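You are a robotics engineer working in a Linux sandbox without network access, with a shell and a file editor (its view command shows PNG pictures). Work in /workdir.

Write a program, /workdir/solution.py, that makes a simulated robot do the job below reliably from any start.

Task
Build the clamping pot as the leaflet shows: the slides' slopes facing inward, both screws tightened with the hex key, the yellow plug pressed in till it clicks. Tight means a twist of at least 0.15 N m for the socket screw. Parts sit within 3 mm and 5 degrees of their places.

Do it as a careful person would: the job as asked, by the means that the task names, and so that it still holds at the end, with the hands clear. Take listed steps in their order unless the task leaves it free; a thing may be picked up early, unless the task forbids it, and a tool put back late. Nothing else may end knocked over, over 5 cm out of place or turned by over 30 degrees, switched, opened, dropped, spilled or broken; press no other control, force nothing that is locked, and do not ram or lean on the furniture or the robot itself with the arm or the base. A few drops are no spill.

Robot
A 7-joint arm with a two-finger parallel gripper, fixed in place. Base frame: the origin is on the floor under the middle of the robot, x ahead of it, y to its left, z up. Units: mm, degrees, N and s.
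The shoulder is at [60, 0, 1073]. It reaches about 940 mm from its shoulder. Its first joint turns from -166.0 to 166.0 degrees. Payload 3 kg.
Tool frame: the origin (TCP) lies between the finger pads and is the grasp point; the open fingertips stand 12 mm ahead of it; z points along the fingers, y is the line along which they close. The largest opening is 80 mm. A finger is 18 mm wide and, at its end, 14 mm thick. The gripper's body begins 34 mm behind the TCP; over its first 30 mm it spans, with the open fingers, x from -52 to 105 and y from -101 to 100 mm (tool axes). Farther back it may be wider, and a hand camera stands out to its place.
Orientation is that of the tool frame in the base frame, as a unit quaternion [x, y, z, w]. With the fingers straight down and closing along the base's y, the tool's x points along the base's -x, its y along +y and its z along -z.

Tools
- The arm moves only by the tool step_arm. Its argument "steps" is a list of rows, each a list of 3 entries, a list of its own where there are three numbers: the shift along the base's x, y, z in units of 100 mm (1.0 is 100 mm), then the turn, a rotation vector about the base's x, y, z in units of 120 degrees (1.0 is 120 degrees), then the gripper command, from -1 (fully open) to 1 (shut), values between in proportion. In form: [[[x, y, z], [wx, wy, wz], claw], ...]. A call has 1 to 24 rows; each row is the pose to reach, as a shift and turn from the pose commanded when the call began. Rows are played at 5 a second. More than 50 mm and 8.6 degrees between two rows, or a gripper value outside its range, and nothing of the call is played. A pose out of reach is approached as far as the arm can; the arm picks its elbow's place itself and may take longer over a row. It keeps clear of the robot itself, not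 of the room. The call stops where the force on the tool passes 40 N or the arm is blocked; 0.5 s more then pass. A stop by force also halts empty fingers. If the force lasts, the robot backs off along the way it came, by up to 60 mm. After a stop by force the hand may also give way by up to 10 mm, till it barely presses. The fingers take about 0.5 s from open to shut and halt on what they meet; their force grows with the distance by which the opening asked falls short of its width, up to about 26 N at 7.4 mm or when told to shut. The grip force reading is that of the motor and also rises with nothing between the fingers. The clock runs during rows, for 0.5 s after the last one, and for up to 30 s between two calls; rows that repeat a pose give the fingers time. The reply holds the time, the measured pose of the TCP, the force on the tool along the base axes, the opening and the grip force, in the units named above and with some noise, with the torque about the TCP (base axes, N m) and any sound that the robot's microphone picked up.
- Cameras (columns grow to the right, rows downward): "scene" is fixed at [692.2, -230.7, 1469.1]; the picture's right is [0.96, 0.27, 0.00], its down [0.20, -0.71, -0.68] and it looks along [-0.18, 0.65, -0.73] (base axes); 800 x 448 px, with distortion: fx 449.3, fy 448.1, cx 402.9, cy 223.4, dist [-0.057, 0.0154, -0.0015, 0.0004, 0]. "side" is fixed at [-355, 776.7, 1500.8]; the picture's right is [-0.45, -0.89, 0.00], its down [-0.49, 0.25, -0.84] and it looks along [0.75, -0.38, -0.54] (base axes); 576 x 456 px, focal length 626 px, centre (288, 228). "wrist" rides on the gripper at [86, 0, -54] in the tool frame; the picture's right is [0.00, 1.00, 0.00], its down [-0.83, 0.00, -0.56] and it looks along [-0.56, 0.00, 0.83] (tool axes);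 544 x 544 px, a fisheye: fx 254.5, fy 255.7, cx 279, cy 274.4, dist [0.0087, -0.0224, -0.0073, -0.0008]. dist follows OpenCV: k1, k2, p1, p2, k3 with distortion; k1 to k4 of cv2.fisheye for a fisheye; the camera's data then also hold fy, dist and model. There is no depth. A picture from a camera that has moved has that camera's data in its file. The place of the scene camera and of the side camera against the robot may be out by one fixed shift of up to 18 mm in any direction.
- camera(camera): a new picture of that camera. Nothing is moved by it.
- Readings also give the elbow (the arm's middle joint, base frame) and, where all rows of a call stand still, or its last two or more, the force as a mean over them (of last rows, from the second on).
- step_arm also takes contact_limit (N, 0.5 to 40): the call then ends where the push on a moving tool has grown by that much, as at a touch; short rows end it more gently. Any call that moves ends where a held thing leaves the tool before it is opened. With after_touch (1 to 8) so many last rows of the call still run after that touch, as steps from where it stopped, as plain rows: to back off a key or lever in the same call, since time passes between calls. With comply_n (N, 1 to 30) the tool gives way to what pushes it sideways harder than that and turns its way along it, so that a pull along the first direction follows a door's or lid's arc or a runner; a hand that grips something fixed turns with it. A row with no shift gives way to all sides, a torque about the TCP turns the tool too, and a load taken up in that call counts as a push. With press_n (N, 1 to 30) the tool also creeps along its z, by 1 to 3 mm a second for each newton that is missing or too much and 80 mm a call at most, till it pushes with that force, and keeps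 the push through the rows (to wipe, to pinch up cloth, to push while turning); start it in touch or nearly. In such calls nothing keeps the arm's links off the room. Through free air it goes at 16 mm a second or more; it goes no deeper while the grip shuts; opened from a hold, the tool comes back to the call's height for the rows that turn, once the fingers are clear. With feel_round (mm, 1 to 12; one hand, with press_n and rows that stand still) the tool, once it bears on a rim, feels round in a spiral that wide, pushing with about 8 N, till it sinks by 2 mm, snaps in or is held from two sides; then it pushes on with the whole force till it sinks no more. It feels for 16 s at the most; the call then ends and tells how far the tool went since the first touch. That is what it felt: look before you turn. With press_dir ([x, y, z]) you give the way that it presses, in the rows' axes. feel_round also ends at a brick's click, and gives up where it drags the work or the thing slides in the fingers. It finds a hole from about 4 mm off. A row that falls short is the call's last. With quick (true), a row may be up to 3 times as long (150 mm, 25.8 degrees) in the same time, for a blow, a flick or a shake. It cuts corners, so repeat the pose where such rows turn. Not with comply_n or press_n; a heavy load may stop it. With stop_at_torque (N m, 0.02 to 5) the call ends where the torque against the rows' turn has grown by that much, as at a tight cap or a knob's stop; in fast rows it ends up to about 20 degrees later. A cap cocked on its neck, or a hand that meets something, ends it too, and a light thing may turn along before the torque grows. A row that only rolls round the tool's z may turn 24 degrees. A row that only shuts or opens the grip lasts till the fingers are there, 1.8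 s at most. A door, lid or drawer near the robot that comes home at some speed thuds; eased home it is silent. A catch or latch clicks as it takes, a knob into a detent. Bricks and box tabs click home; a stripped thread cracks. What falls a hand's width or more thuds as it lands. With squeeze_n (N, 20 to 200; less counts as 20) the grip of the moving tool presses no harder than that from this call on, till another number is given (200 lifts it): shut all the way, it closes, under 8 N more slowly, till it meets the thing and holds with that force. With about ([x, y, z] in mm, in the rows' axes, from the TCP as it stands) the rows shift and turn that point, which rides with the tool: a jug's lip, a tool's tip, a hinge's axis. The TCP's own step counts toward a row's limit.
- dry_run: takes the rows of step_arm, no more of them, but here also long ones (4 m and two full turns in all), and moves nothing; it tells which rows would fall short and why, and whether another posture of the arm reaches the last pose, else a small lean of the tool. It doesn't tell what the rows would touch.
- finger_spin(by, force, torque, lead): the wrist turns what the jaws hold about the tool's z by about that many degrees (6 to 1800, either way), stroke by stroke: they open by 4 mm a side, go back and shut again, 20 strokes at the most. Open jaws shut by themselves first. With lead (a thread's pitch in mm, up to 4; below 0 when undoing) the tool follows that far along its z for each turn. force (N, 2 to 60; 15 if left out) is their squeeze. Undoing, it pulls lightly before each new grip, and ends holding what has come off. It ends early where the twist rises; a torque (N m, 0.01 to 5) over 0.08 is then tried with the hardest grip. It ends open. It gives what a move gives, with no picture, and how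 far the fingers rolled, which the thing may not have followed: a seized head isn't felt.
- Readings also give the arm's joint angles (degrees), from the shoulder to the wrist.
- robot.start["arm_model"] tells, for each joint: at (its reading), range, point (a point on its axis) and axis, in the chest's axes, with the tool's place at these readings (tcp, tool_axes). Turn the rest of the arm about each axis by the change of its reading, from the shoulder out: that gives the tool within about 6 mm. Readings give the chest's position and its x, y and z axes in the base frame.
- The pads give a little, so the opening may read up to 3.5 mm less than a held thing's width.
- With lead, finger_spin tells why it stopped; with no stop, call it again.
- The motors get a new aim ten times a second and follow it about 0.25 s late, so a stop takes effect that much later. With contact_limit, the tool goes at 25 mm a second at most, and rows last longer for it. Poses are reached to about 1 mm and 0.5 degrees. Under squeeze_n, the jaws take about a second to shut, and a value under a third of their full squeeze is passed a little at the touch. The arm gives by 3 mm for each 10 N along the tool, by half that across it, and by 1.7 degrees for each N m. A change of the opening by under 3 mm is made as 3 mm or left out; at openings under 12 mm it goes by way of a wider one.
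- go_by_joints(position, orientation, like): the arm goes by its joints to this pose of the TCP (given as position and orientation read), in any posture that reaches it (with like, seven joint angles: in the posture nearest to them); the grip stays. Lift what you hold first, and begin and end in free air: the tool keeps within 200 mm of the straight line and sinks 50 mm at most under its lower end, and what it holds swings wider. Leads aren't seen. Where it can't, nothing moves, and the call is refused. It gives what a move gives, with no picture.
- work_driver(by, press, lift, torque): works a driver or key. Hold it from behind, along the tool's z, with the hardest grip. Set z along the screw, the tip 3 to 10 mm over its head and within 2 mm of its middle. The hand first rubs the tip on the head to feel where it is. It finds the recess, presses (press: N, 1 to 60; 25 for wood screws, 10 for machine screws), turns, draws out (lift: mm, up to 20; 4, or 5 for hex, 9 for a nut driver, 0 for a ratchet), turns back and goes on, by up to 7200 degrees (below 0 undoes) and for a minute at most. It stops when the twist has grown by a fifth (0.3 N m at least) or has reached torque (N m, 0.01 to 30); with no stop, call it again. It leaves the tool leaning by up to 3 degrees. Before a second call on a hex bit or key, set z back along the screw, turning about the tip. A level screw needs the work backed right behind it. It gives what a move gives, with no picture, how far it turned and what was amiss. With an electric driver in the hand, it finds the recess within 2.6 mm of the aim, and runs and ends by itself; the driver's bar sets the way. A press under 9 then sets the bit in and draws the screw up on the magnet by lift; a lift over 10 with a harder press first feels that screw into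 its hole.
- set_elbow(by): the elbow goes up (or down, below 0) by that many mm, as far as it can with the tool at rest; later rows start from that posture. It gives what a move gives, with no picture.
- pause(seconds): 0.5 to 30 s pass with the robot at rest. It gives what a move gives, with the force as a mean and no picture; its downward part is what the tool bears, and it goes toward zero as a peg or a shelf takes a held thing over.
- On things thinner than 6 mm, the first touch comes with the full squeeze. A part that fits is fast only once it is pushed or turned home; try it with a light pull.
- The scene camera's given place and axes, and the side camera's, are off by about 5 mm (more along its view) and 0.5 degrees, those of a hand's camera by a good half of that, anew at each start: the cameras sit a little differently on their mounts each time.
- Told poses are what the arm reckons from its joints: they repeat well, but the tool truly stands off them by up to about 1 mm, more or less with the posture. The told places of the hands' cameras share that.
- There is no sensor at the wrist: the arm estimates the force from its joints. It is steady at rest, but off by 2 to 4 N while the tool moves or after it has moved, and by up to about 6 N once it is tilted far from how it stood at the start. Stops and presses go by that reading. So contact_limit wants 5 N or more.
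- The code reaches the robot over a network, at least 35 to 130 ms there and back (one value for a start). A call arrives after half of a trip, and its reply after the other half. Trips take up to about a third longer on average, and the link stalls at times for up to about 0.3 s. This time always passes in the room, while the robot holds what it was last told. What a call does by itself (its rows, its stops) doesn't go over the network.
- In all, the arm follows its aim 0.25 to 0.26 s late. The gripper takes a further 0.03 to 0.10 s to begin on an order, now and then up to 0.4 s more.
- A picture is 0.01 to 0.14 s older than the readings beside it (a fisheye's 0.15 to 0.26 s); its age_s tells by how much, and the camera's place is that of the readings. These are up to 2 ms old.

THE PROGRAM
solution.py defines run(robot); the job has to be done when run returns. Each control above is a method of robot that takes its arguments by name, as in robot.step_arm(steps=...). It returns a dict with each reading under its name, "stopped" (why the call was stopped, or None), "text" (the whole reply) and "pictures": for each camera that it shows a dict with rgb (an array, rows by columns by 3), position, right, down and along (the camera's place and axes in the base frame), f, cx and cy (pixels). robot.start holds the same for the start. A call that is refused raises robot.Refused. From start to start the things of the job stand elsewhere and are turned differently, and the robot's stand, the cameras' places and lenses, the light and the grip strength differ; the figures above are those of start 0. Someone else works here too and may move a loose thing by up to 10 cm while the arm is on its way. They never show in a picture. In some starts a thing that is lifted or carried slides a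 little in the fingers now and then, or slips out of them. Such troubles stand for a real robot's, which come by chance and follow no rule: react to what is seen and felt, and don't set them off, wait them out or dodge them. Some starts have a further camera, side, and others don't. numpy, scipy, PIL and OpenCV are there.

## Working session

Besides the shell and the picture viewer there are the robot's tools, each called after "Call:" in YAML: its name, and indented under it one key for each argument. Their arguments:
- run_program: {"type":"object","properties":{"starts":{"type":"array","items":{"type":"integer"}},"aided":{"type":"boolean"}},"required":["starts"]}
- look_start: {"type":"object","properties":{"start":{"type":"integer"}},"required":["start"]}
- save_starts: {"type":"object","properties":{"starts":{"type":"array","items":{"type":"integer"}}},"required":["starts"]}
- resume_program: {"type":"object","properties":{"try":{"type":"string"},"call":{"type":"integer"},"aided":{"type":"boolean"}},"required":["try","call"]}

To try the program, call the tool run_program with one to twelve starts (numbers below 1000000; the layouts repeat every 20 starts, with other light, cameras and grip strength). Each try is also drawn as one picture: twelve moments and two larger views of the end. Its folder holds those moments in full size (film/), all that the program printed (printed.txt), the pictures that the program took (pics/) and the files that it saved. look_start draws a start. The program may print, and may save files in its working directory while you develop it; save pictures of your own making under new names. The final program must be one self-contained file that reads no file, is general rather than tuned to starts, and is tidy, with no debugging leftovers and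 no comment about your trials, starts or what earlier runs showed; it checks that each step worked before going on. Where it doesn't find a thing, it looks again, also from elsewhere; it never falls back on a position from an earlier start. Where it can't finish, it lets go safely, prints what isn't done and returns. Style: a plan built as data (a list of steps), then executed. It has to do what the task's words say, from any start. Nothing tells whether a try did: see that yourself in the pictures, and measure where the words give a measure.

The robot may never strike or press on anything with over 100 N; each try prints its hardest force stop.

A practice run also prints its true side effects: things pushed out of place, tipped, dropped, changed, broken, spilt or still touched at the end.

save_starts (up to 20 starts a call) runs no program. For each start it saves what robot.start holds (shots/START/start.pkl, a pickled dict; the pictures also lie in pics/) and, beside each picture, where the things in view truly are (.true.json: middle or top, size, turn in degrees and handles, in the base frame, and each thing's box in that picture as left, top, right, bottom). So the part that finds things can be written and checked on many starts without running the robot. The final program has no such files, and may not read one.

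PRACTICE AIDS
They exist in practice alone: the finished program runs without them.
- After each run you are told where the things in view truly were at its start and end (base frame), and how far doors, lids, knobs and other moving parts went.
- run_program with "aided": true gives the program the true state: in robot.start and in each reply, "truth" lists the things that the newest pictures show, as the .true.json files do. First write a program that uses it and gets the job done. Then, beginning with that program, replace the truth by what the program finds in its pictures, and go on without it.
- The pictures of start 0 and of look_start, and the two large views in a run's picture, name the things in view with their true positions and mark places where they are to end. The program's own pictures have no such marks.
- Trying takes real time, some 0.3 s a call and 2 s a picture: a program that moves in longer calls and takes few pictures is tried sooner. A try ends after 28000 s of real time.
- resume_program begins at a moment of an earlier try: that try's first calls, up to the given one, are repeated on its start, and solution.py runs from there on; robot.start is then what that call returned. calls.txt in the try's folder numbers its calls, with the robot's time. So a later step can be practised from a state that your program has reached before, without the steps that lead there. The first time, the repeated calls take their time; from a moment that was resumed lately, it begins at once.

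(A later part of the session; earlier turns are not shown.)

View /tmp/a.png

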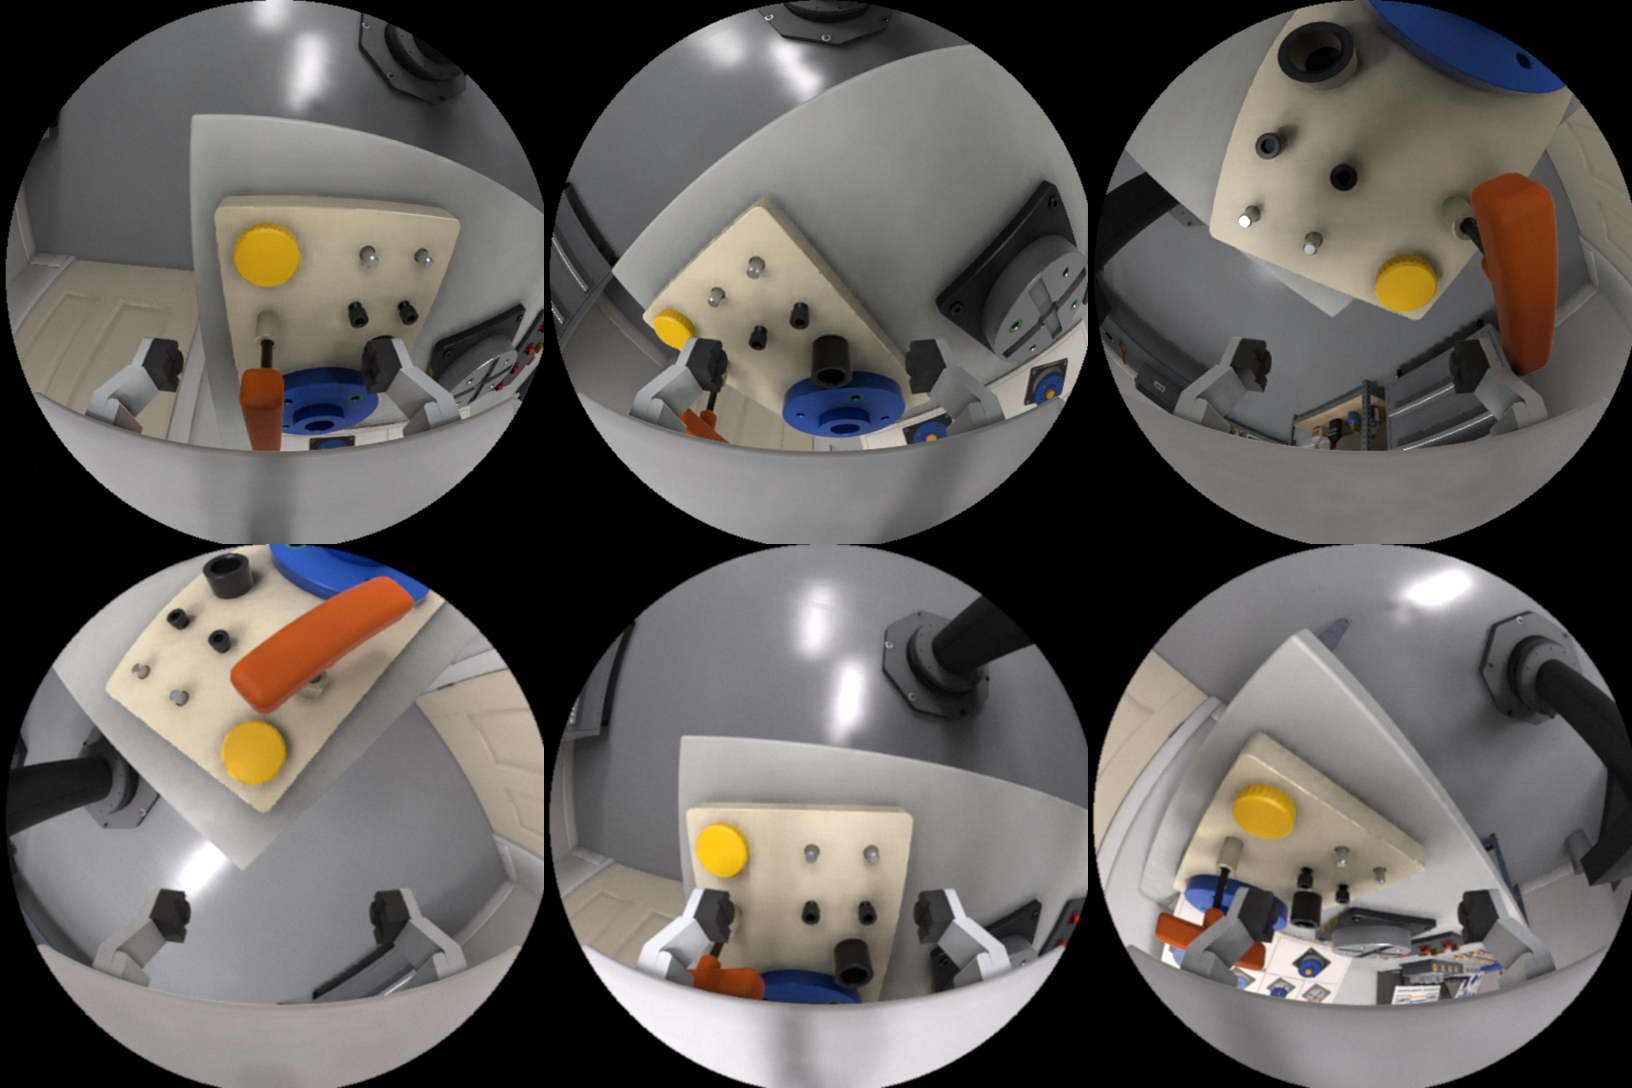

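```bash
cd /workdir && ls && wc -l src/*.py
```

```text
__pycache__
build.sh
cache
cam.py
cmp.py
crops.py
dbg.py
dbg2.py
dbg3.py
det.py
dev.py
devrun.py
dims.py
drop1.txt
ed.py
evalclose.py
evaldet.py
evaldrop.py
evalexam.py
evalplan.py
evalstock.py
evaltumble.py
exp.py
fit0.py
keyv.py
kits.pkl
lib.py
m2.py
m6.pkl
mem.py
mont.py
pics
pinmap.py
pins.py
runs
shots
show.py
solution.py
src
src_old
start0
state14.pkl
t1.py
truth.py
truths.json
vw.py
   234 src/10_geometry.py
   234 src/20_shapes.py
   248 src/30_vision.py
   144 src/40_arm.py
   362 src/50_find.py
    63 src/60_reach.py
   217 src/65_grasp.py
   250 src/70_bench.py
   349 src/80_job.py
    71 src/90_plan.py
  2172 total
```

```bash
cd /workdir && cat src/60_reach.py src/70_bench.py
```

```text
# ---------------------------------------------------------------- planning moves and views

BULK_MARGIN = 4.0       # the hand's body is less well known than the fingers


def hand_clearance(room, pose, sweep, opening, enough):
    """The least gap, up to enough, that the hand leaves on its way from the pose by sweep."""
    enough = room.clearance(hand(opening), pose, sweep, enough)
    toward = pose[:3, :3].T @ (SHOULDER - pose[:3, 3])
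    for shape, at in ((BULK, pose), (WRIST, pose @ upright((0, 0, 0), heading(toward)))):
        if enough > 0:
            enough = room.clearance(shape, at, sweep, enough + BULK_MARGIN) - BULK_MARGIN
    return enough


def route(room, start, goal, opening, load, lowest):
    """Poses that lead up, across and down to the goal, as low as is safe. The load is a thing in the tool's axes."""
    def clear(pose, after):
        sweep = after[:3, 3] - pose[:3, 3]
        return hand_clearance(room, pose, sweep, opening, 14) >= 14 and (
            load is None or room.clearance(load.shape, pose @ load.pose, sweep, 14) >= 14)

    for height in max(lowest, min(start[2, 3], goal[2, 3])) + np.arange(0, 200, 15):
        corners = [shifted(pose, Z * max(0, height - pose[2, 3])) for pose in (start, goal)]
        path = corners[:1] + between(*corners)
        if all(map(clear, path, path[1:] + path[-1:])):
            break
    return [*corners, goal]


def view_poses(arm, room, targets, distance):
    """Free and reachable tool poses that have one of the targets in the middle of the picture."""
    poses = [arm.pose_to_see(target, heading(target - SHOULDER) + yaw, tilt, distance)
             for target in targets for yaw in range(-90, 181, 45) for tilt in (-15, 0, 20)]
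    return [pose for pose in poses if strain(pose) < -8 and hand_clearance(room, pose, 150 * Z, 80, 15) >= 15]


def choose_views(earlier, candidates, spots, things, times, near, least):
    """The few candidate views with which each spot is seen that many times, from near and from different sides."""
    def sight(view):
        rays = view.eye - spots
        shown = view.shows(spots, things, -1) * ramp(np.linalg.norm(rays, axis=1), 1.15 * near, near)
        return np.float32(shown), np.float32(unit(rays))

    def take(index):
        for k in np.flatnonzero(worth[index]):
            seen[k] += worth[index, k]
            worth[:, k] = np.minimum(worth[:, k], np.linalg.norm(rays[:, k] - rays[index, k], axis=1) / 0.6)

    if not candidates:
        return []
    worth, rays = map(np.array, zip(*map(sight, earlier + candidates)))
    seen, chosen = np.zeros(len(spots), np.float32), []
    for first in range(len(earlier)):
        take(first)
    while True:
        gains = (np.exp(-seen) * np.minimum(worth, np.maximum(times - seen, 0))).sum(1)
        if gains.max() < least:
            return chosen
        take(gains.argmax())
        chosen.append((earlier + candidates)[gains.argmax()])


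# ---------------------------------------------------------------- the robot at the bench

ELBOW_ROOM = Shape().body(drum(35, 3, 30))
ROUND_VIEWS = ((0, 0, 165), (-85, 5, 165), (-85, 30, 165), (0, -20, 200), (85, 5, 165), (85, 30, 165))
TALL_PARTS, SMALL_PARTS = ["cover", "key", "plug", "bush"], ["slide", "spring", "screw", "pin"]


class Mishap(Exception):
    """Something went wrong that a new try may put right."""


class Trouble(Exception):
    """Something that the robot could not put right."""


class Bench:
    """What the robot knows of the bench, and how it gets to know it."""

    def __init__(self, robot):
        self.arm = Arm(robot)
        self.fixtures, self.loose, self.views = {}, [], []
        self.fitted = []        # the parts that are in the pot, in the housing's axes
        self.load = None        # the part in the fingers, in the tool's axes
        self.known = False      # whether the list of loose parts is up to date
        self.searches = 0       # how many surveys there have been since a part was last taken
        self.letdowns = []      # parts that could not be taken where they seemed to be
        self.key_yaw = None     # the heading of the key's handle when it was first seen standing

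    @property
    def housing(self):
        return self.fixtures["housing"].pose

    @property
    def floor(self):
        """The height of the bench's top."""
        return self.fixtures["bench"].pose[2, 3] if self.fixtures else BENCH_GUESS

    def in_pot(self, kind):
        return [part for part in self.fitted if part.kind is kind]

    def count(self, kind):
        return len(self.in_pot(kind))

    def built(self):
        return [Thing(part.kind, self.housing @ part.pose) for part in self.fitted]

    def supports(self):
        """The things that parts can lie on, and all else that stands on the bench."""
        things = self.things()
        supports = [thing for thing in things if thing.kind.name in ("bench", "housing", "tray", "mat", "cover")]
        return supports, [thing for thing in things if thing not in supports]

    def things(self, but=None):
        return [*self.fixtures.values(), *self.built(), *(thing for thing in self.loose if thing is not but)]

    def listed(self, kind):
        return [thing for thing in self.loose if thing.kind is kind]

    def room(self, *others):
        """What the hand has to keep clear of on its way. The key is allowed for even when it has not been seen."""
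        guard = [Thing(KINDS["key's room"], self.fixtures["tray"].pose)] if "tray" in self.fixtures else []
        return Room([*self.things(), *guard, *others])

    def free_places(self, but):
        """Open places before the housing where a part can be put down, the handiest first.

        The tray's front end tells how far the bench is sure to go.
        """
        def ahead(points):
            return (centre - points) @ self.fixtures.get("leaflet", tray).pose[:3, 1]

        def cost(place):
            awkward = abs(np.linalg.norm(place - SHOULDER) - 600) - 3 * np.linalg.norm(place - centre)
            return awkward + ahead(place) + 5 * max(0, ahead(place) - front)

        tray, room, centre = self.fixtures["tray"], Room(self.things(but)), self.housing[:3, 3] - Z * HOUSING_HEIGHT
        front = ahead(tray.corners).max()
        places = [place for radius in (150, 190) for place in ring(radius, 24, centre) if 0 < ahead(place) < front + 30]
        return sorted((place for place in places if room.clearance(ELBOW_ROOM, pose_of(place), Z, 1) >= 1), key=cost)

    def travel(self, goal, exactly=True):
        def path():
            return route(self.room(), arm.aim, goal, arm.opening, self.load, self.housing[2, 3] + 45)

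        arm = self.arm
        arm.raise_elbow()
        if not arm.reaches(*(poses := path())):
            arm.unwind()
            poses = path()
        if not arm.move(*poses, step=30 if self.load else 45, settle=2) and (exactly or "out of reach" not in arm.text):
            self.known = False
            raise Mishap(arm.stopped or "the arm fell short")

    def look_from(self, poses):
        views = []
        self.arm.grip(80)
        while poses:
            poses = sorted(poses, key=lambda pose: len(between(self.arm.aim, pose)))
            self.travel(poses.pop(0), exactly=False)
            views.append(self.arm.look())
        return views

    def find_housing(self):
        """Looks where the first pictures suggest, and then all round the robot."""
        arm = self.arm
        places = kit_guesses([View(picture) for picture in arm.robot.start["pictures"].values()])[:4]
        looks = [(place, 300) for place in places] + [(level(angle) * 620, 400) for angle in range(120, -121, -30)]
        for place, distance in looks:
            place = np.r_[place[:2], BENCH_GUESS + HOUSING_HEIGHT]
            pose = arm.pose_to_see(place, heading(place - SHOULDER), 5, distance)
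            if strain(pose) < 0:
                arm.move(shifted(pose, Z * max(0, arm.aim[2, 3] - pose[2, 3])), pose, settle=2)
                housing = find_housing(arm.look(), place, 330)
                if housing is not None and self.calibrate(housing):
                    return
        raise Trouble("the housing was not found")

    def calibrate(self, housing):
        """Looks at the housing from all sides, which tells its place and the camera's."""
        arm, centre, views = self.arm, housing[:3, 3], []
        for yaw, tilt, distance in ROUND_VIEWS:
            pose = arm.pose_to_see(centre, heading(centre - SHOULDER) + yaw, tilt, distance)
            if strain(pose) < 0:
                arm.move(pose, settle=2)
                views.append(arm.look())
        sightings = [(view, find_housing(view, centre, 80, heading(housing[:, 0]))) for view in views]
        sightings = [pair for pair in sightings if pair[1] is not None]
        if len(sightings) < 3:
            return False
        arm.mount, housing = calibrate(*zip(*sightings), arm.mount)
        for view in views:
            view.pose = view.tool @ arm.mount
        self.views = views
        self.fixtures = {"bench": Thing(KINDS["bench"], shifted(housing, -Z * HOUSING_HEIGHT)),
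                         "housing": Thing(KINDS["housing"], housing)}
        return True

    def find_fixtures(self):
        fixtures = self.fixtures
        known = [fixtures["housing"]]
        leaflet = find_leaflet(self.views, self.housing) or fixtures.get("leaflet")
        known += [leaflet] if leaflet else []
        for thing in (leaflet, *(find_slab(KINDS[name], self.views, self.housing, known) for name in ("tray", "mat"))):
            if thing:
                fixtures[thing.kind.name] = thing
        if leaflet and "mat" in fixtures:
            mat = fixtures["mat"].pose[:3, 3] - Z * MAT_HEIGHT
            outward = leaflet.pose[:3, 0] * np.sign(leaflet.pose[:3, 0] @ (mat - self.housing[:3, 3]))
            fixtures["other job"] = Thing(KINDS["other job"], upright(mat + OWN_SPACE * outward, heading(outward)))

    def look_at(self, spots, targets, distance, earlier, times, least, subjects=()):
        """New pictures, till the spots have been seen that many times from about that distance."""
        possible = [self.arm.view_from(pose) for pose in view_poses(self.arm, self.room(*subjects), targets, distance)]
        hiders = [thing for thing in self.things() if thing not in subjects]
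        chosen = choose_views(earlier, possible, spots, hiders, times, 1.2 * distance, least)
        return self.look_from([view.tool for view in chosen])

    def scan(self, margin, distance, times):
        """Takes pictures till the bench is well seen out to that far from the kit, and finds the fixtures in them."""
        points = grid(self.housing[:3, 3] * (1, 1, 0), 600, 20)
        kit = [thing for name, thing in self.fixtures.items() if name in ("housing", "tray", "mat")]
        away = 20 * ndimage.distance_transform_edt(heights(kit, points) == 0)
        points[..., 2] = heights(list(self.fixtures.values()), points)
        in_reach = np.linalg.norm(points[..., :2] - SHOULDER[:2], axis=2) < 900
        wanted = in_reach & (away <= margin + 70 * (3 - len(kit))) & (points[..., 2] < self.floor + 65)
        targets = points[::4, ::4][wanted[::4, ::4]] * (1, 1, 0) + Z * self.floor
        self.views += self.look_at(points[wanted] + 6 * Z, targets, distance, self.views, times, 3.0)
        self.find_fixtures()

    def look_closely(self, part):
        """Pictures of the part from near by, and from different sides."""
        radius, views = part.kind.radius, []
        spots = part.middle + ring(0.7 * radius, 6) + Z * 0.5 * (part.corners[:, 2].max() - part.middle[2])
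        for distance in 110 + radius * np.array([1, 3, 6]):
            views += self.look_at(spots, [part.middle], distance, views, 2.5, 0.3, [part])
            rays = [view.eye - part.middle for view in views]
            if any(angle_between(*pair) > 25 for pair in itertools.combinations(rays, 2)):
                break
        return views

    def confirm(self, part):
        """A part that is not on the list, as close pictures show it. If it is not there, its score tells so.

        Shadows spoil close pictures more than far ones, so its earlier score still counts if it is found unmoved.
        """
        kind, views = part.kind, self.look_closely(part)
        if len(views) < 2:
            return replace(part, score=0)
        found = detect(kind, views, part.middle, 25 + kind.radius, *self.supports())
        seen = examine(best_of([*found[:1], settle(kind, part.pose, views, self.things())]), views, self.things())
        if seen.score > 0.12 and alike(seen, part, 3, 15):
            seen.score = max(seen.score, (seen.score + part.score) / 2)
        return seen

    def credible(self, part):
        """After fruitless searches, even a faint match is worth a try."""
        return part.score > POSSIBLE * 0.86 ** max(0, self.searches - 1)

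    def doubt(self, part):
        """How often such a part could not be taken from that place."""
        return sum(np.linalg.norm(other.middle - part.middle) < 8 for other in self.letdowns if other.kind is part.kind)

    def take_stock(self, names, thorough):
        """Lists the loose parts of these kinds. If thorough, it takes a close look at those that are in doubt."""
        self.loose = [thing for thing in self.loose if thing.kind.name not in names]
        for kind in (KINDS[name] for name in names):
            missing, parts = kind.count - self.count(kind), []
            found = detect(kind, self.views, self.housing[:3, 3], 420, *self.supports()) if missing else []
            for part in sorted(found, key=self.doubt)[:missing + 3]:
                if sum(other.score > min(LIKELY, 1.5 * part.score) for other in parts) < missing:
                    seen = self.confirm(part) if thorough and (part.score < LIKELY or self.doubt(part)) else part
                    if not self.credible(seen):
                        self.letdowns += [part] * thorough
                    elif not any(overlap(seen, other) for other in parts):
                        parts.append(seen)
            self.loose += sorted(parts, key=lambda part: 0.1 * self.doubt(part) - part.score)[:missing]

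    def survey(self):
        """Finds the fixtures and all loose parts. After a fruitless time it looks farther, and from more sides."""
        again, self.searches = self.searches, self.searches + 1
        if again > 5:
            raise Trouble("something is missing or out of reach")
        if self.fixtures:
            self.views = []
        else:
            self.find_housing()
            self.find_fixtures()
        self.scan(50, 260, 1)
        if not all(name in self.fixtures for name in ("tray", "mat", "leaflet")):
            self.scan(120 + 40 * again, 260, 2)
        if "tray" not in self.fixtures:
            raise Mishap("the tray was not found")
        handle = carry(self.fixtures["tray"].pose @ KINDS["key"].nests[0], KEY_GRIP * Z)
        self.views += self.look_at(ring(25, 6, handle + 9 * Z), [handle], 200, self.views, 2.5, 0.5)
        self.take_stock(TALL_PARTS, False)
        self.scan(90 + 40 * again, 190, 2.5 + 0.5 * min(again, 2))
        self.take_stock(TALL_PARTS + SMALL_PARTS, False)
        for name in TALL_PARTS + SMALL_PARTS:
            parts = [part for part in self.listed(KINDS[name]) if part.score > LIKELY and not self.doubt(part)]
            if len(parts) + self.count(KINDS[name]) < KINDS[name].count:
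                self.take_stock([name], True)
        for key in filter(stands, self.listed(KINDS["key"])):
            self.note_key(key)
        self.known = True

    def note_key(self, key):
        if self.key_yaw is None:
            self.key_yaw = heading(key.pose[:, 0])
```

```bash
cd /workdir && cat src/10_geometry.py src/20_shapes.py
```

```text
"""Builds the clamping pot: finds the kit, fits its parts in the leaflet's order and checks each one.

Lengths are in mm and angles in degrees. A pose is a 4 x 4 matrix in the robot's base frame.
"""
import collections
import contextlib
import functools
import itertools
from dataclasses import dataclass, replace
from typing import Callable

import cv2
import numpy as np
from scipy import ndimage
from scipy.spatial import ConvexHull
from scipy.spatial.transform import Rotation

# ---------------------------------------------------------------- geometry

X, Y, Z = np.eye(3)


def unit(v):
    return v / (np.linalg.norm(v, axis=-1, keepdims=True) + 1e-12)


def wrap(angle, period=360.0):
    return (angle + period / 2) % period - period / 2


def heading(v):
    return np.degrees(np.arctan2(v[1], v[0]))


def level(angle):
    """The level unit vector with this heading."""
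    return np.array([np.cos(np.radians(angle)), np.sin(np.radians(angle)), 0.0])


def angle_between(a, b):
    return np.degrees(np.arccos(np.clip(unit(a) @ unit(b), -1, 1)))


def turn(vector):
    """The rotation matrix of a rotation vector."""
    return cv2.Rodrigues(np.radians(np.asarray(vector, float)))[0]


def turn_of(matrix):
    return Rotation.from_matrix(matrix[:3, :3]).as_rotvec(degrees=True)


def swing(a, b):
    """The shortest rotation that takes direction a to direction b."""
    axis = np.cross(a, b)
    if np.linalg.norm(axis) < 1e-9:
        axis = np.cross(a, X if abs(unit(a)[0]) < 0.9 else Y)
    return turn(unit(axis) * angle_between(a, b))


def pose_of(position=(0, 0, 0), rotation=None):
    pose = np.eye(4)
    pose[:3, 3] = position
    if rotation is not None:
        pose[:3, :3] = rotation
    return pose


def upright(position, yaw=0.0):
    return pose_of(position, turn(Z * yaw))


def inverse(pose):
    return pose_of(-pose[:3, :3].T @ pose[:3, 3], pose[:3, :3].T)


def carry(pose, points):
    return np.asarray(points, float) @ pose[:3, :3].T + pose[:3, 3]


def shifted(pose, shift):
    return pose_of(pose[:3, 3] + shift, pose[:3, :3])


def nudged(pose, change):
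    """The pose after a shift (change[:3]) and a turn about its own origin (change[3:])."""
    return pose_of(pose[:3, 3] + change[:3], turn(change[3:]) @ pose[:3, :3])


def about(point, vector):
    """The pose that turns things about that point."""
    return pose_of(point, turn(vector)) @ pose_of(-point)


def change_between(start, end):
    return np.r_[end[:3, 3] - start[:3, 3], turn_of(end[:3, :3] @ start[:3, :3].T)]


def ring(radius, count, centre=(0, 0, 0)):
    angles = (np.arange(count) + 0.5) * 2 * np.pi / count
    return np.c_[np.cos(angles), np.sin(angles), 0 * angles] * radius + centre


def box(xs, ys, zs):
    return np.array(list(itertools.product(xs, ys, zs)), float)


def drum(radius, low, high, chamfer=0.0):
    rims = {(radius - chamfer, low), (radius, low + chamfer), (radius, high - chamfer), (radius - chamfer, high)}
    return np.vstack([ring(r, 16 if radius < 10 else 32, Z * z) for r, z in sorted(rims)])


def along(a, b, step):
    count = max(1, int(round(np.linalg.norm(b - a) / step)))
    return a + (b - a) * ((np.arange(count) + 0.5) / count)[:, None]


class Solid:
    """A convex body."""

    def __init__(self, corners):
        hull = ConvexHull(corners)
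        self.corners = hull.points[hull.vertices]
        self.planes, face = np.unique(hull.equations.round(5), axis=0, return_inverse=True)
        self.middle = (self.corners.min(0) + self.corners.max(0)) / 2
        self.radius = np.linalg.norm(self.corners - self.middle, axis=1).max()
        self.ridges = [(*hull.points[np.delete(hull.simplices[i], k)], (face.flat[i], face.flat[j]))
                       for (i, k), j in np.ndenumerate(hull.neighbors)
                       if i < j and hull.equations[i, :3] @ hull.equations[j, :3] < 0.9999]

    def gaps(self, points):
        """How far each point lies outside each face."""
        return points @ self.planes[:, :3].T + self.planes[:, 3]

    def hides(self, points, eye, margin):
        """Whether the body, grown by margin, stands between each point and the eye."""
        hidden = np.zeros(len(points), bool)
        beside = np.linalg.norm(self.middle - eye) ** 2 - (unit(points - eye) @ (self.middle - eye)) ** 2
        near = beside < (self.radius + 2 * abs(margin)) ** 2
        if near.any():
            start = self.gaps(points[near]) - margin
            rate = self.gaps(eye) - margin - start + 1e-12
            crossing = -start / rate
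            enters = np.where(rate < 0, crossing, 0).max(1, initial=0)
            hidden[near] = enters < np.where(rate > 0, crossing, 1).min(1, initial=1)
        return hidden

    def tops(self, pose, points):
        """The height of the body's top over each of the points, which lie at height 0; 0 where it is not there."""
        gaps, rate = self.gaps(carry(inverse(pose), points)), self.planes[:, :3] @ pose[2, :3] + 1e-9
        top = (-gaps[..., rate > 0] / rate[rate > 0]).min(-1)
        return top * (top >= (-gaps[..., rate < 0] / rate[rate < 0]).max(-1))


class Shape:
    """A rigid thing in its own axes: convex bodies, and the edges that a camera can see on it."""

    def __init__(self, step=2.0):
        self.step = step
        self.solids, self.outlines = [], []
        self.points, self.tangents = np.zeros((2, 0, 3))

    @property
    def corners(self):
        return np.vstack([solid.corners for solid in self.solids])

    def body(self, corners):
        self.solids.append(Solid(corners))
        return self

    def outlined(self, corners):
        """A body whose outline shows, wherever it is seen from."""
        solid = self.body(corners).solids[-1]
        samples = [(point, unit(b - a), faces) for a, b, faces in solid.ridges for point in along(a, b, self.step)]
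        self.outlines.append((solid, *map(np.array, zip(*samples))))
        return self

    def line(self, a, b):
        a, b = np.array(a, float), np.array(b, float)
        points = along(a, b, self.step)
        return self.edge(points, np.tile(unit(b - a), (len(points), 1)))

    def circle(self, radius, centre):
        points = ring(radius, max(16, int(2 * np.pi * radius / self.step)))
        return self.edge(points + centre, unit(np.cross(Z, points)))

    def edge(self, points, tangents):
        self.points, self.tangents = np.vstack([self.points, points]), np.vstack([self.tangents, tangents])
        return self

    def hides(self, pose, points, eye, margin):
        back = inverse(pose)
        points, eye = carry(back, points), carry(back, eye)
        return np.any([solid.hides(points, eye, margin) for solid in self.solids], axis=0)

    def edges_from(self, eye, outline_only=False):
        """Points and tangents of the edges that show from the eye. An outline runs with the body on its left."""
        points, tangents = ([], []) if outline_only else ([self.points], [self.tangents])
        for solid, spots, ways, faces in self.outlines:
            facing = solid.gaps(eye)[faces] > 0
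            spots, ways = (array[facing[:, 0] != facing[:, 1]] for array in (spots, ways))
            points.append(spots)
            tangents.append(ways * np.sign((np.cross(spots - eye, ways) * (spots - solid.middle)).sum(1))[:, None])
        points, tangents = np.vstack(points), np.vstack(tangents)
        shown = ~self.hides(np.eye(4), points, eye, -0.12)
        if outline_only:
            shown &= ~self.hides(np.eye(4), points + 60 * unit(points - eye), eye, -0.4)
        return points[shown], tangents[shown]


class Room:
    """Things that the hand has to keep clear of."""

    def __init__(self, things):
        placed = [(thing.pose, thing.pose[:3, :3].T, solid) for thing in things for solid in thing.shape.solids]
        self.bodies = [(carry(pose, solid.corners), solid.planes[:, :3] @ axes, axes) for pose, axes, solid in placed]
        self.low, self.high = (np.array([end(body[0], 0) for body in self.bodies]) for end in (np.min, np.max))

    def clearance(self, shape, pose, sweep, enough):
        """The least gap, up to enough, between the things and a shape that is shifted from its pose by sweep."""
        for solid in shape.solids:
            corners = carry(pose, solid.corners)
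            corners = np.vstack([corners, corners + sweep])
            apart = np.maximum(self.low - corners.max(0), corners.min(0) - self.high).max(1)
            for index in np.flatnonzero(apart < enough):
                others, normals, axes = self.bodies[index]
                edges = np.vstack([axes, pose[:3, :3].T, sweep])
                across = unit(np.cross(edges[:, None], edges[3:]).reshape(-1, 3))
                ways = np.vstack([normals, solid.planes[:, :3] @ pose[:3, :3].T, across]).T
                ours, theirs = corners @ ways, others @ ways
                enough = min(enough, np.maximum(ours.min(0) - theirs.max(0), theirs.min(0) - ours.max(0)).max())
                if enough <= 0:
                    return 0.0
        return enough


# ---------------------------------------------------------------- the things and their sizes

BENCH_GUESS = 740.0          # the height at which the first look for the kit is aimed
HOUSING_HEIGHT, TRAY_HEIGHT, MAT_HEIGHT = 44.5, 24.0, 12.0
HOLE = 32.5                  # the dowel and screw holes lie at (+-HOLE, +-HOLE)
DOWEL_HOLES = [(HOLE, HOLE), (-HOLE, -HOLE)]
SCREW_HOLES = [(HOLE, -HOLE), (-HOLE, HOLE)]
COVER_DISC, COVER_HEIGHT = 17.5, 31.5
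TRAY_HOLES = [(-52, -68.3), (-12, -68.3), (-52, -112), (-12, -112)]
PLUG_POCKET, KEY_HOLDER = (50, -112), (50.2, -58.2)
KEY_GRIP, KEY_DEPTH = 97.0, 42.0        # from the key's tip to the middle of its handle, and to the holder's mouth
OWN_SPACE = 205.0            # farther than this beyond the middle of the mat, the bench belongs to another job
LEAFLET_UP = turn(X * -30) @ Z
LEAFLET_PICTURES = [(-94.6, 34.5, 52), (105.7, 26, 52)]      # the middles of the two blue covers in its lowest row


def housing_shape():
    """Its origin is the middle of its top face."""
    shape = Shape(2.5).body(drum(65, -HOUSING_HEIGHT, 0)).circle(65, (0, 0, 0))
    shape.body(box((-85, 85), (-75, 75), (-HOUSING_HEIGHT, 12 - HOUSING_HEIGHT)))
    for quarter in range(4):
        arm = turn(Z * 90 * quarter)
        for a, b in (((17, 8.2), (58, 8.2)), ((17, -8.2), (58, -8.2)), ((59.45, -7), (59.45, 7))):
            shape.line(arm @ (*a, 0), arm @ (*b, 0))
    for hole in DOWEL_HOLES:
        shape.circle(7.5, (*hole, 0))
    return shape


def slab_shape(width, length, height):
    """Its origin is the middle of its top face."""
    shape = Shape(6).body(box((-width / 2, width / 2), (-length / 2, length / 2), (-height, 0)))
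    for side in (-0.5, 0.5):
        shape.line((side * width, 7 - length / 2, 0), (side * width, length / 2 - 7, 0))
        shape.line((7 - width / 2, side * length, 0), (width / 2 - 7, side * length, 0))
    return shape


def tray_shape():
    shape = slab_shape(160, 280, TRAY_HEIGHT).body(drum(8, 0, 24) + (*KEY_HOLDER, 0))
    for hole in TRAY_HOLES:
        shape.circle(4.5, (*hole, 0))
    return shape


def leaflet_shape():
    """Its origin is the middle of its foot, and it leans back toward y, where the room ends."""
    face = np.array([X * x + LEAFLET_UP * up for x in (-212, 212) for up in (0, 308)])
    shape = Shape(8).body(np.vstack([face, face[1::2] * (1, 1, 0)])).body(box((-700, 700), (170, 600), (0, 600)))
    for a, b in ((0, 1), (0, 2), (2, 3)):
        shape.line(face[a], face[b])
    return shape


def cover_shape():
    """Its origin is the middle of its underside."""
    shape = Shape(2.5).outlined(drum(65, 0, COVER_DISC)).outlined(drum(27, COVER_DISC, COVER_HEIGHT))
    for hole in DOWEL_HOLES:
        shape.circle(7.5, (*hole, COVER_DISC)).circle(4.2, (*hole, COVER_DISC))
    for hole in SCREW_HOLES:
        shape.circle(4.5, (*hole, COVER_DISC))
    return shape.circle(15.25, (0, 0, COVER_HEIGHT)).circle(27, (0, 0, COVER_HEIGHT))


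def slide_shape():
    """Its origin is the middle of its box, and its slope looks along -x."""
    profile = ((11, -8), (11, 8), (-1, 8), (-11, -2), (-11, -8))
    shape = Shape(1.5).outlined([(x, y, z) for x, z in profile for y in (-8, 8)])
    for a, b, _ in shape.solids[0].ridges:
        shape.line(a, b)
    return shape


def handle_shape():
    """The orange part of the key. The origin is the key's tip, and the handle lies along x."""
    handle = [box((-x, x), (-y, y), (KEY_GRIP - z, KEY_GRIP + z)) for x, y, z in ((38, 5, 5), (34, 9, 6), (34, 6, 9))]
    return Shape(2.0).outlined(np.vstack(handle)).outlined(drum(6.5, 76, 89))


@functools.lru_cache(maxsize=None)
def hand_shape(opening):
    """The two fingers and the hand's body, in the tool's axes."""
    shape = Shape()
    for side in (1, -1):
        def at(xs, ys, zs):
            return box(xs, side * (opening / 2 + np.array(ys)), zs)
        shape.body(at((-9, 9), (0, 14), (-6, 12)))
        shape.body(np.vstack([at((-9, 9), (8, 14), (-6,)), at((-10.5, 10.5), (14, 26.5), (-22,)),
                              at((-10.5, 10.5), (3, 26.5), (-34,))]))
    return shape.body(np.vstack([box((-21, 21), (-102, 102), (-100, -34)), box((-30, 30), (-35, 35), (-100,))]))


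def bulk_shape():
    """The hand's body, its box, its camera and the flange, in the tool's axes."""
    camera = [(x, y, z) for x, z in ((97, -46), (111, -66), (89, -82), (74, -61)) for y in (-16, 16)]
    shape = Shape().body(box((-21, 21), (-102, 102), (-100, -34))).body(box((-52, -21), (-22, 22), (-100, -49)))
    return shape.body(np.vstack([camera, box((21,), (-16, 16), (-110, -62))])).body(drum(56, -265, -100))


def wrist_shape():
    """What stands out behind the flange, with x toward the shoulder."""
    profile = ((110, -155), (150, -210), (110, -265))
    return Shape().body([radius * level(angle) + z * Z for radius, z in profile for angle in range(-90, 91, 30)])


BULK, WRIST = bulk_shape(), wrist_shape()
HOUSING, TRAY, MAT = housing_shape(), tray_shape(), slab_shape(130, 205, MAT_HEIGHT)
LEAFLET, COVER, SLIDE, HANDLE = leaflet_shape(), cover_shape(), slide_shape(), handle_shape()
KEY = handle_shape().outlined(drum(3.2, 0, 76.5, 0.5))
SHAFT = Shape(2.0).outlined(drum(3.2, 0, 76.5, 0.5)).body(HANDLE.corners)
KEY_TIP = Shape(0.8).outlined(drum(3.2, 0, 20, 0.5))
BUSH = Shape(1.5).outlined(drum(14.7, 0, 30, 1.0)).circle(10.9, (0, 0, 30))
SPRING = Shape(1.5).outlined(drum(8, -10.2, 10.2, 1.0))
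PIN = Shape(1.0).outlined(drum(4, 0, 30, 1.4))
SCREW = Shape(1.0).outlined(drum(3.6, 0, 26, 1.2)).outlined(drum(6.5, 24.8, 32.8, 0.5))
PLUG = Shape(2.0).outlined(drum(15, 0, 9, 1.0)).outlined(drum(19.3, 8.5, 19, 1.2))


def patch(shape, xs, ys, zs):
    """The points of a millimetre grid between these bounds that lie in the shape."""
    points = box(*(np.linspace(min(ends), max(ends), int(np.ptp(ends)) + 1) for ends in (xs, ys, zs)))
    return points[np.any([solid.gaps(points).max(1) < 0 for solid in shape.solids], axis=0)]


def turns(step, flip_at=None):
    """The poses in which a round part looks the same; with flip_at, also upside down about that height."""
    flips = [np.eye(4)] + ([] if flip_at is None else [pose_of(2 * flip_at * Z, turn(180 * Y))])
    return [upright((0, 0, 0), yaw) @ flip for yaw in range(0, 360, step) for flip in flips]


@dataclass
class Pinch:
    """Two opposite sides by which a part can be held, and the points midway between them that the pads can cover."""
    axis: np.ndarray
    width: float
    patch: np.ndarray


@dataclass(eq=False)
class Kind:
    """What is known beforehand of one sort of thing."""
    name: str
    shape: Shape
    colour: str = None
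    count: int = 1
    rests: list = ()        # how it can lie, the handiest first: what points down, and after what turn it looks alike
    nests: list = ()        # its poses in the tray's holes
    pinches: list = ()
    twins: list = (np.eye(4),)
    tips: list = ()         # how far off a rest it may be let go, and still drop into it
    sill: float = 0.0       # how high above its underside the fingertips have to stay
    crisp: bool = True      # whether it has sharp edges to fit, or only a coloured outline
    greens: list = ()       # points of it that are green
    painted: Shape = None   # the part of it that has the colour, if that is not the whole
    shaft: Shape = None     # the black rest of it, which stands out square to its x

    def __post_init__(self):
        self.painted = self.painted or self.shape
        corners = self.painted.corners
        self.middle = (corners.min(0) + corners.max(0)) / 2
        self.radius = np.linalg.norm(corners - self.middle, axis=1).max()
        self.grain = np.degrees(4 / self.radius)        # the least turn that is worth telling apart

    def resting(self, down, place=(0, 0, 0), yaw=0.0):
        """Its pose when it lies with that direction down and its middle over the place."""
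        rotation = turn(Z * yaw) @ swing(np.array(down, float), -Z)
        lowest = (self.shape.corners @ rotation[2]).min()
        return pose_of(place - (rotation @ self.middle) * (1, 1, 0) - Z * lowest, rotation)


@dataclass(eq=False)
class Thing:
    """A thing of some kind, where it is believed to be."""
    kind: Kind
    pose: np.ndarray
    score: float = 1.0      # how well it matched the pictures

    @property
    def shape(self):
        return self.kind.shape

    @property
    def middle(self):
        return carry(self.pose, self.kind.middle)

    @property
    def corners(self):
        return carry(self.pose, self.shape.corners)

    @property
    def bottom(self):
        return self.corners[:, 2].min()

    @property
    def rest(self):
        """The number of the rest that it is nearest to."""
        downs = np.array([-(self.pose @ twin)[2, :3] for twin in self.kind.twins])
        return int(np.argmax([(downs @ unit(down)).max() for down, _ in self.kind.rests] or [0]))


STANDING = (-Z, 0)
KINDS = {kind.name: kind for kind in (
    Kind("bench", Shape().body(box((-2000, 2000), (-2000, 2000), (-30, 0)))),
    Kind("other job", Shape().body(box((0, 600), (-400, 400), (0, 90)))),
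    Kind("key's room", Shape().body(drum(40, 60, 88) + (*KEY_HOLDER, 0))),
    Kind("housing", HOUSING), Kind("tray", TRAY, "cream"), Kind("mat", MAT, "dark"), Kind("leaflet", LEAFLET),
    Kind("cover", COVER, "blue", rests=[(-Z, 180)], twins=turns(180),
         pinches=[Pinch(level(yaw), 54, patch(COVER, [0], [0], [18.5, 31])) for yaw in range(0, 180, 30)],
         greens=np.vstack([ring(6, 12, (*hole, COVER_DISC)) for hole in DOWEL_HOLES])),
    Kind("key", KEY, "orange", rests=[(Y - 0.06 * Z, 360)], twins=turns(180), painted=HANDLE, shaft=SHAFT,
         nests=[upright((*KEY_HOLDER, -18), yaw) for yaw in range(0, 180, 5)],
         pinches=[Pinch(X, 6.5, patch(KEY, [0], [0], [34, 62])),
                  Pinch(Z, 18, patch(KEY, [19, 30], [-5, 5], [KEY_GRIP]))]),
    Kind("plug", PLUG, "yellow", rests=[STANDING, (X, 360), (Z, 0)], twins=turns(15), tips=(-12, 12), crisp=False,
         nests=[upright((*PLUG_POCKET, -7))], pinches=[Pinch(Y, 38, patch(PLUG, [0], [0], [9.5, 18]))]),
    Kind("bush", BUSH, "black", rests=[STANDING, (X, 180)], twins=turns(15, 15),
         pinches=[Pinch(Y, 30, patch(BUSH, [0], [0], [1, 29]))]),
    Kind("slide", SLIDE, "yellow", 4, rests=[(down, 360) for down in (-Z, X, Y, -Y, Z, Z - X)], tips=(-30, -15, 15, 30),
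         pinches=[Pinch(Y, 16, patch(SLIDE, [-10.5, 10.5], [0], [-7.5, 7.5])),
                  Pinch(Z, 16, patch(SLIDE, [-0.5, 10.5], [-7.5, 7.5], [0])),
                  Pinch(X, 22, patch(SLIDE, [0], [-7.5, 7.5], [-7.5, -2.5]))]),
    Kind("spring", SPRING, "red", 4, rests=[(X, 180), STANDING], twins=turns(15, 0), crisp=False, sill=5.0,
         pinches=[Pinch(Y, 16, patch(SPRING, [0], [0], [-9, 9])),
                  Pinch(Z, 20.5, patch(SPRING, [-7, 7], [-7, 7], [0]))]),
    Kind("screw", SCREW, "black", 2, rests=[(X - 0.14 * Z, 360), (Z, 0), STANDING], twins=turns(15), tips=(-8, 8),
         nests=[upright((*hole, -18)) for hole in TRAY_HOLES[:2]],
         pinches=[Pinch(Y, 13, patch(SCREW, [0], [0], [25.5, 32.5])), Pinch(Y, 8, patch(SCREW, [0], [0], [5, 24])),
                  Pinch(Z, 33, patch(SCREW, [-2, 2], [-2, 2], [16.5]))]),
    Kind("pin", PIN, None, 2, rests=[STANDING, (X, 180)], twins=turns(15, 15),
         nests=[upright((*hole, -18)) for hole in TRAY_HOLES[2:]],
         pinches=[Pinch(Y, 8, patch(PIN, [0], [0], [1.5, 28.5])), Pinch(Z, 30, patch(PIN, [-2, 2], [-2, 2], [15]))]),
)}
```

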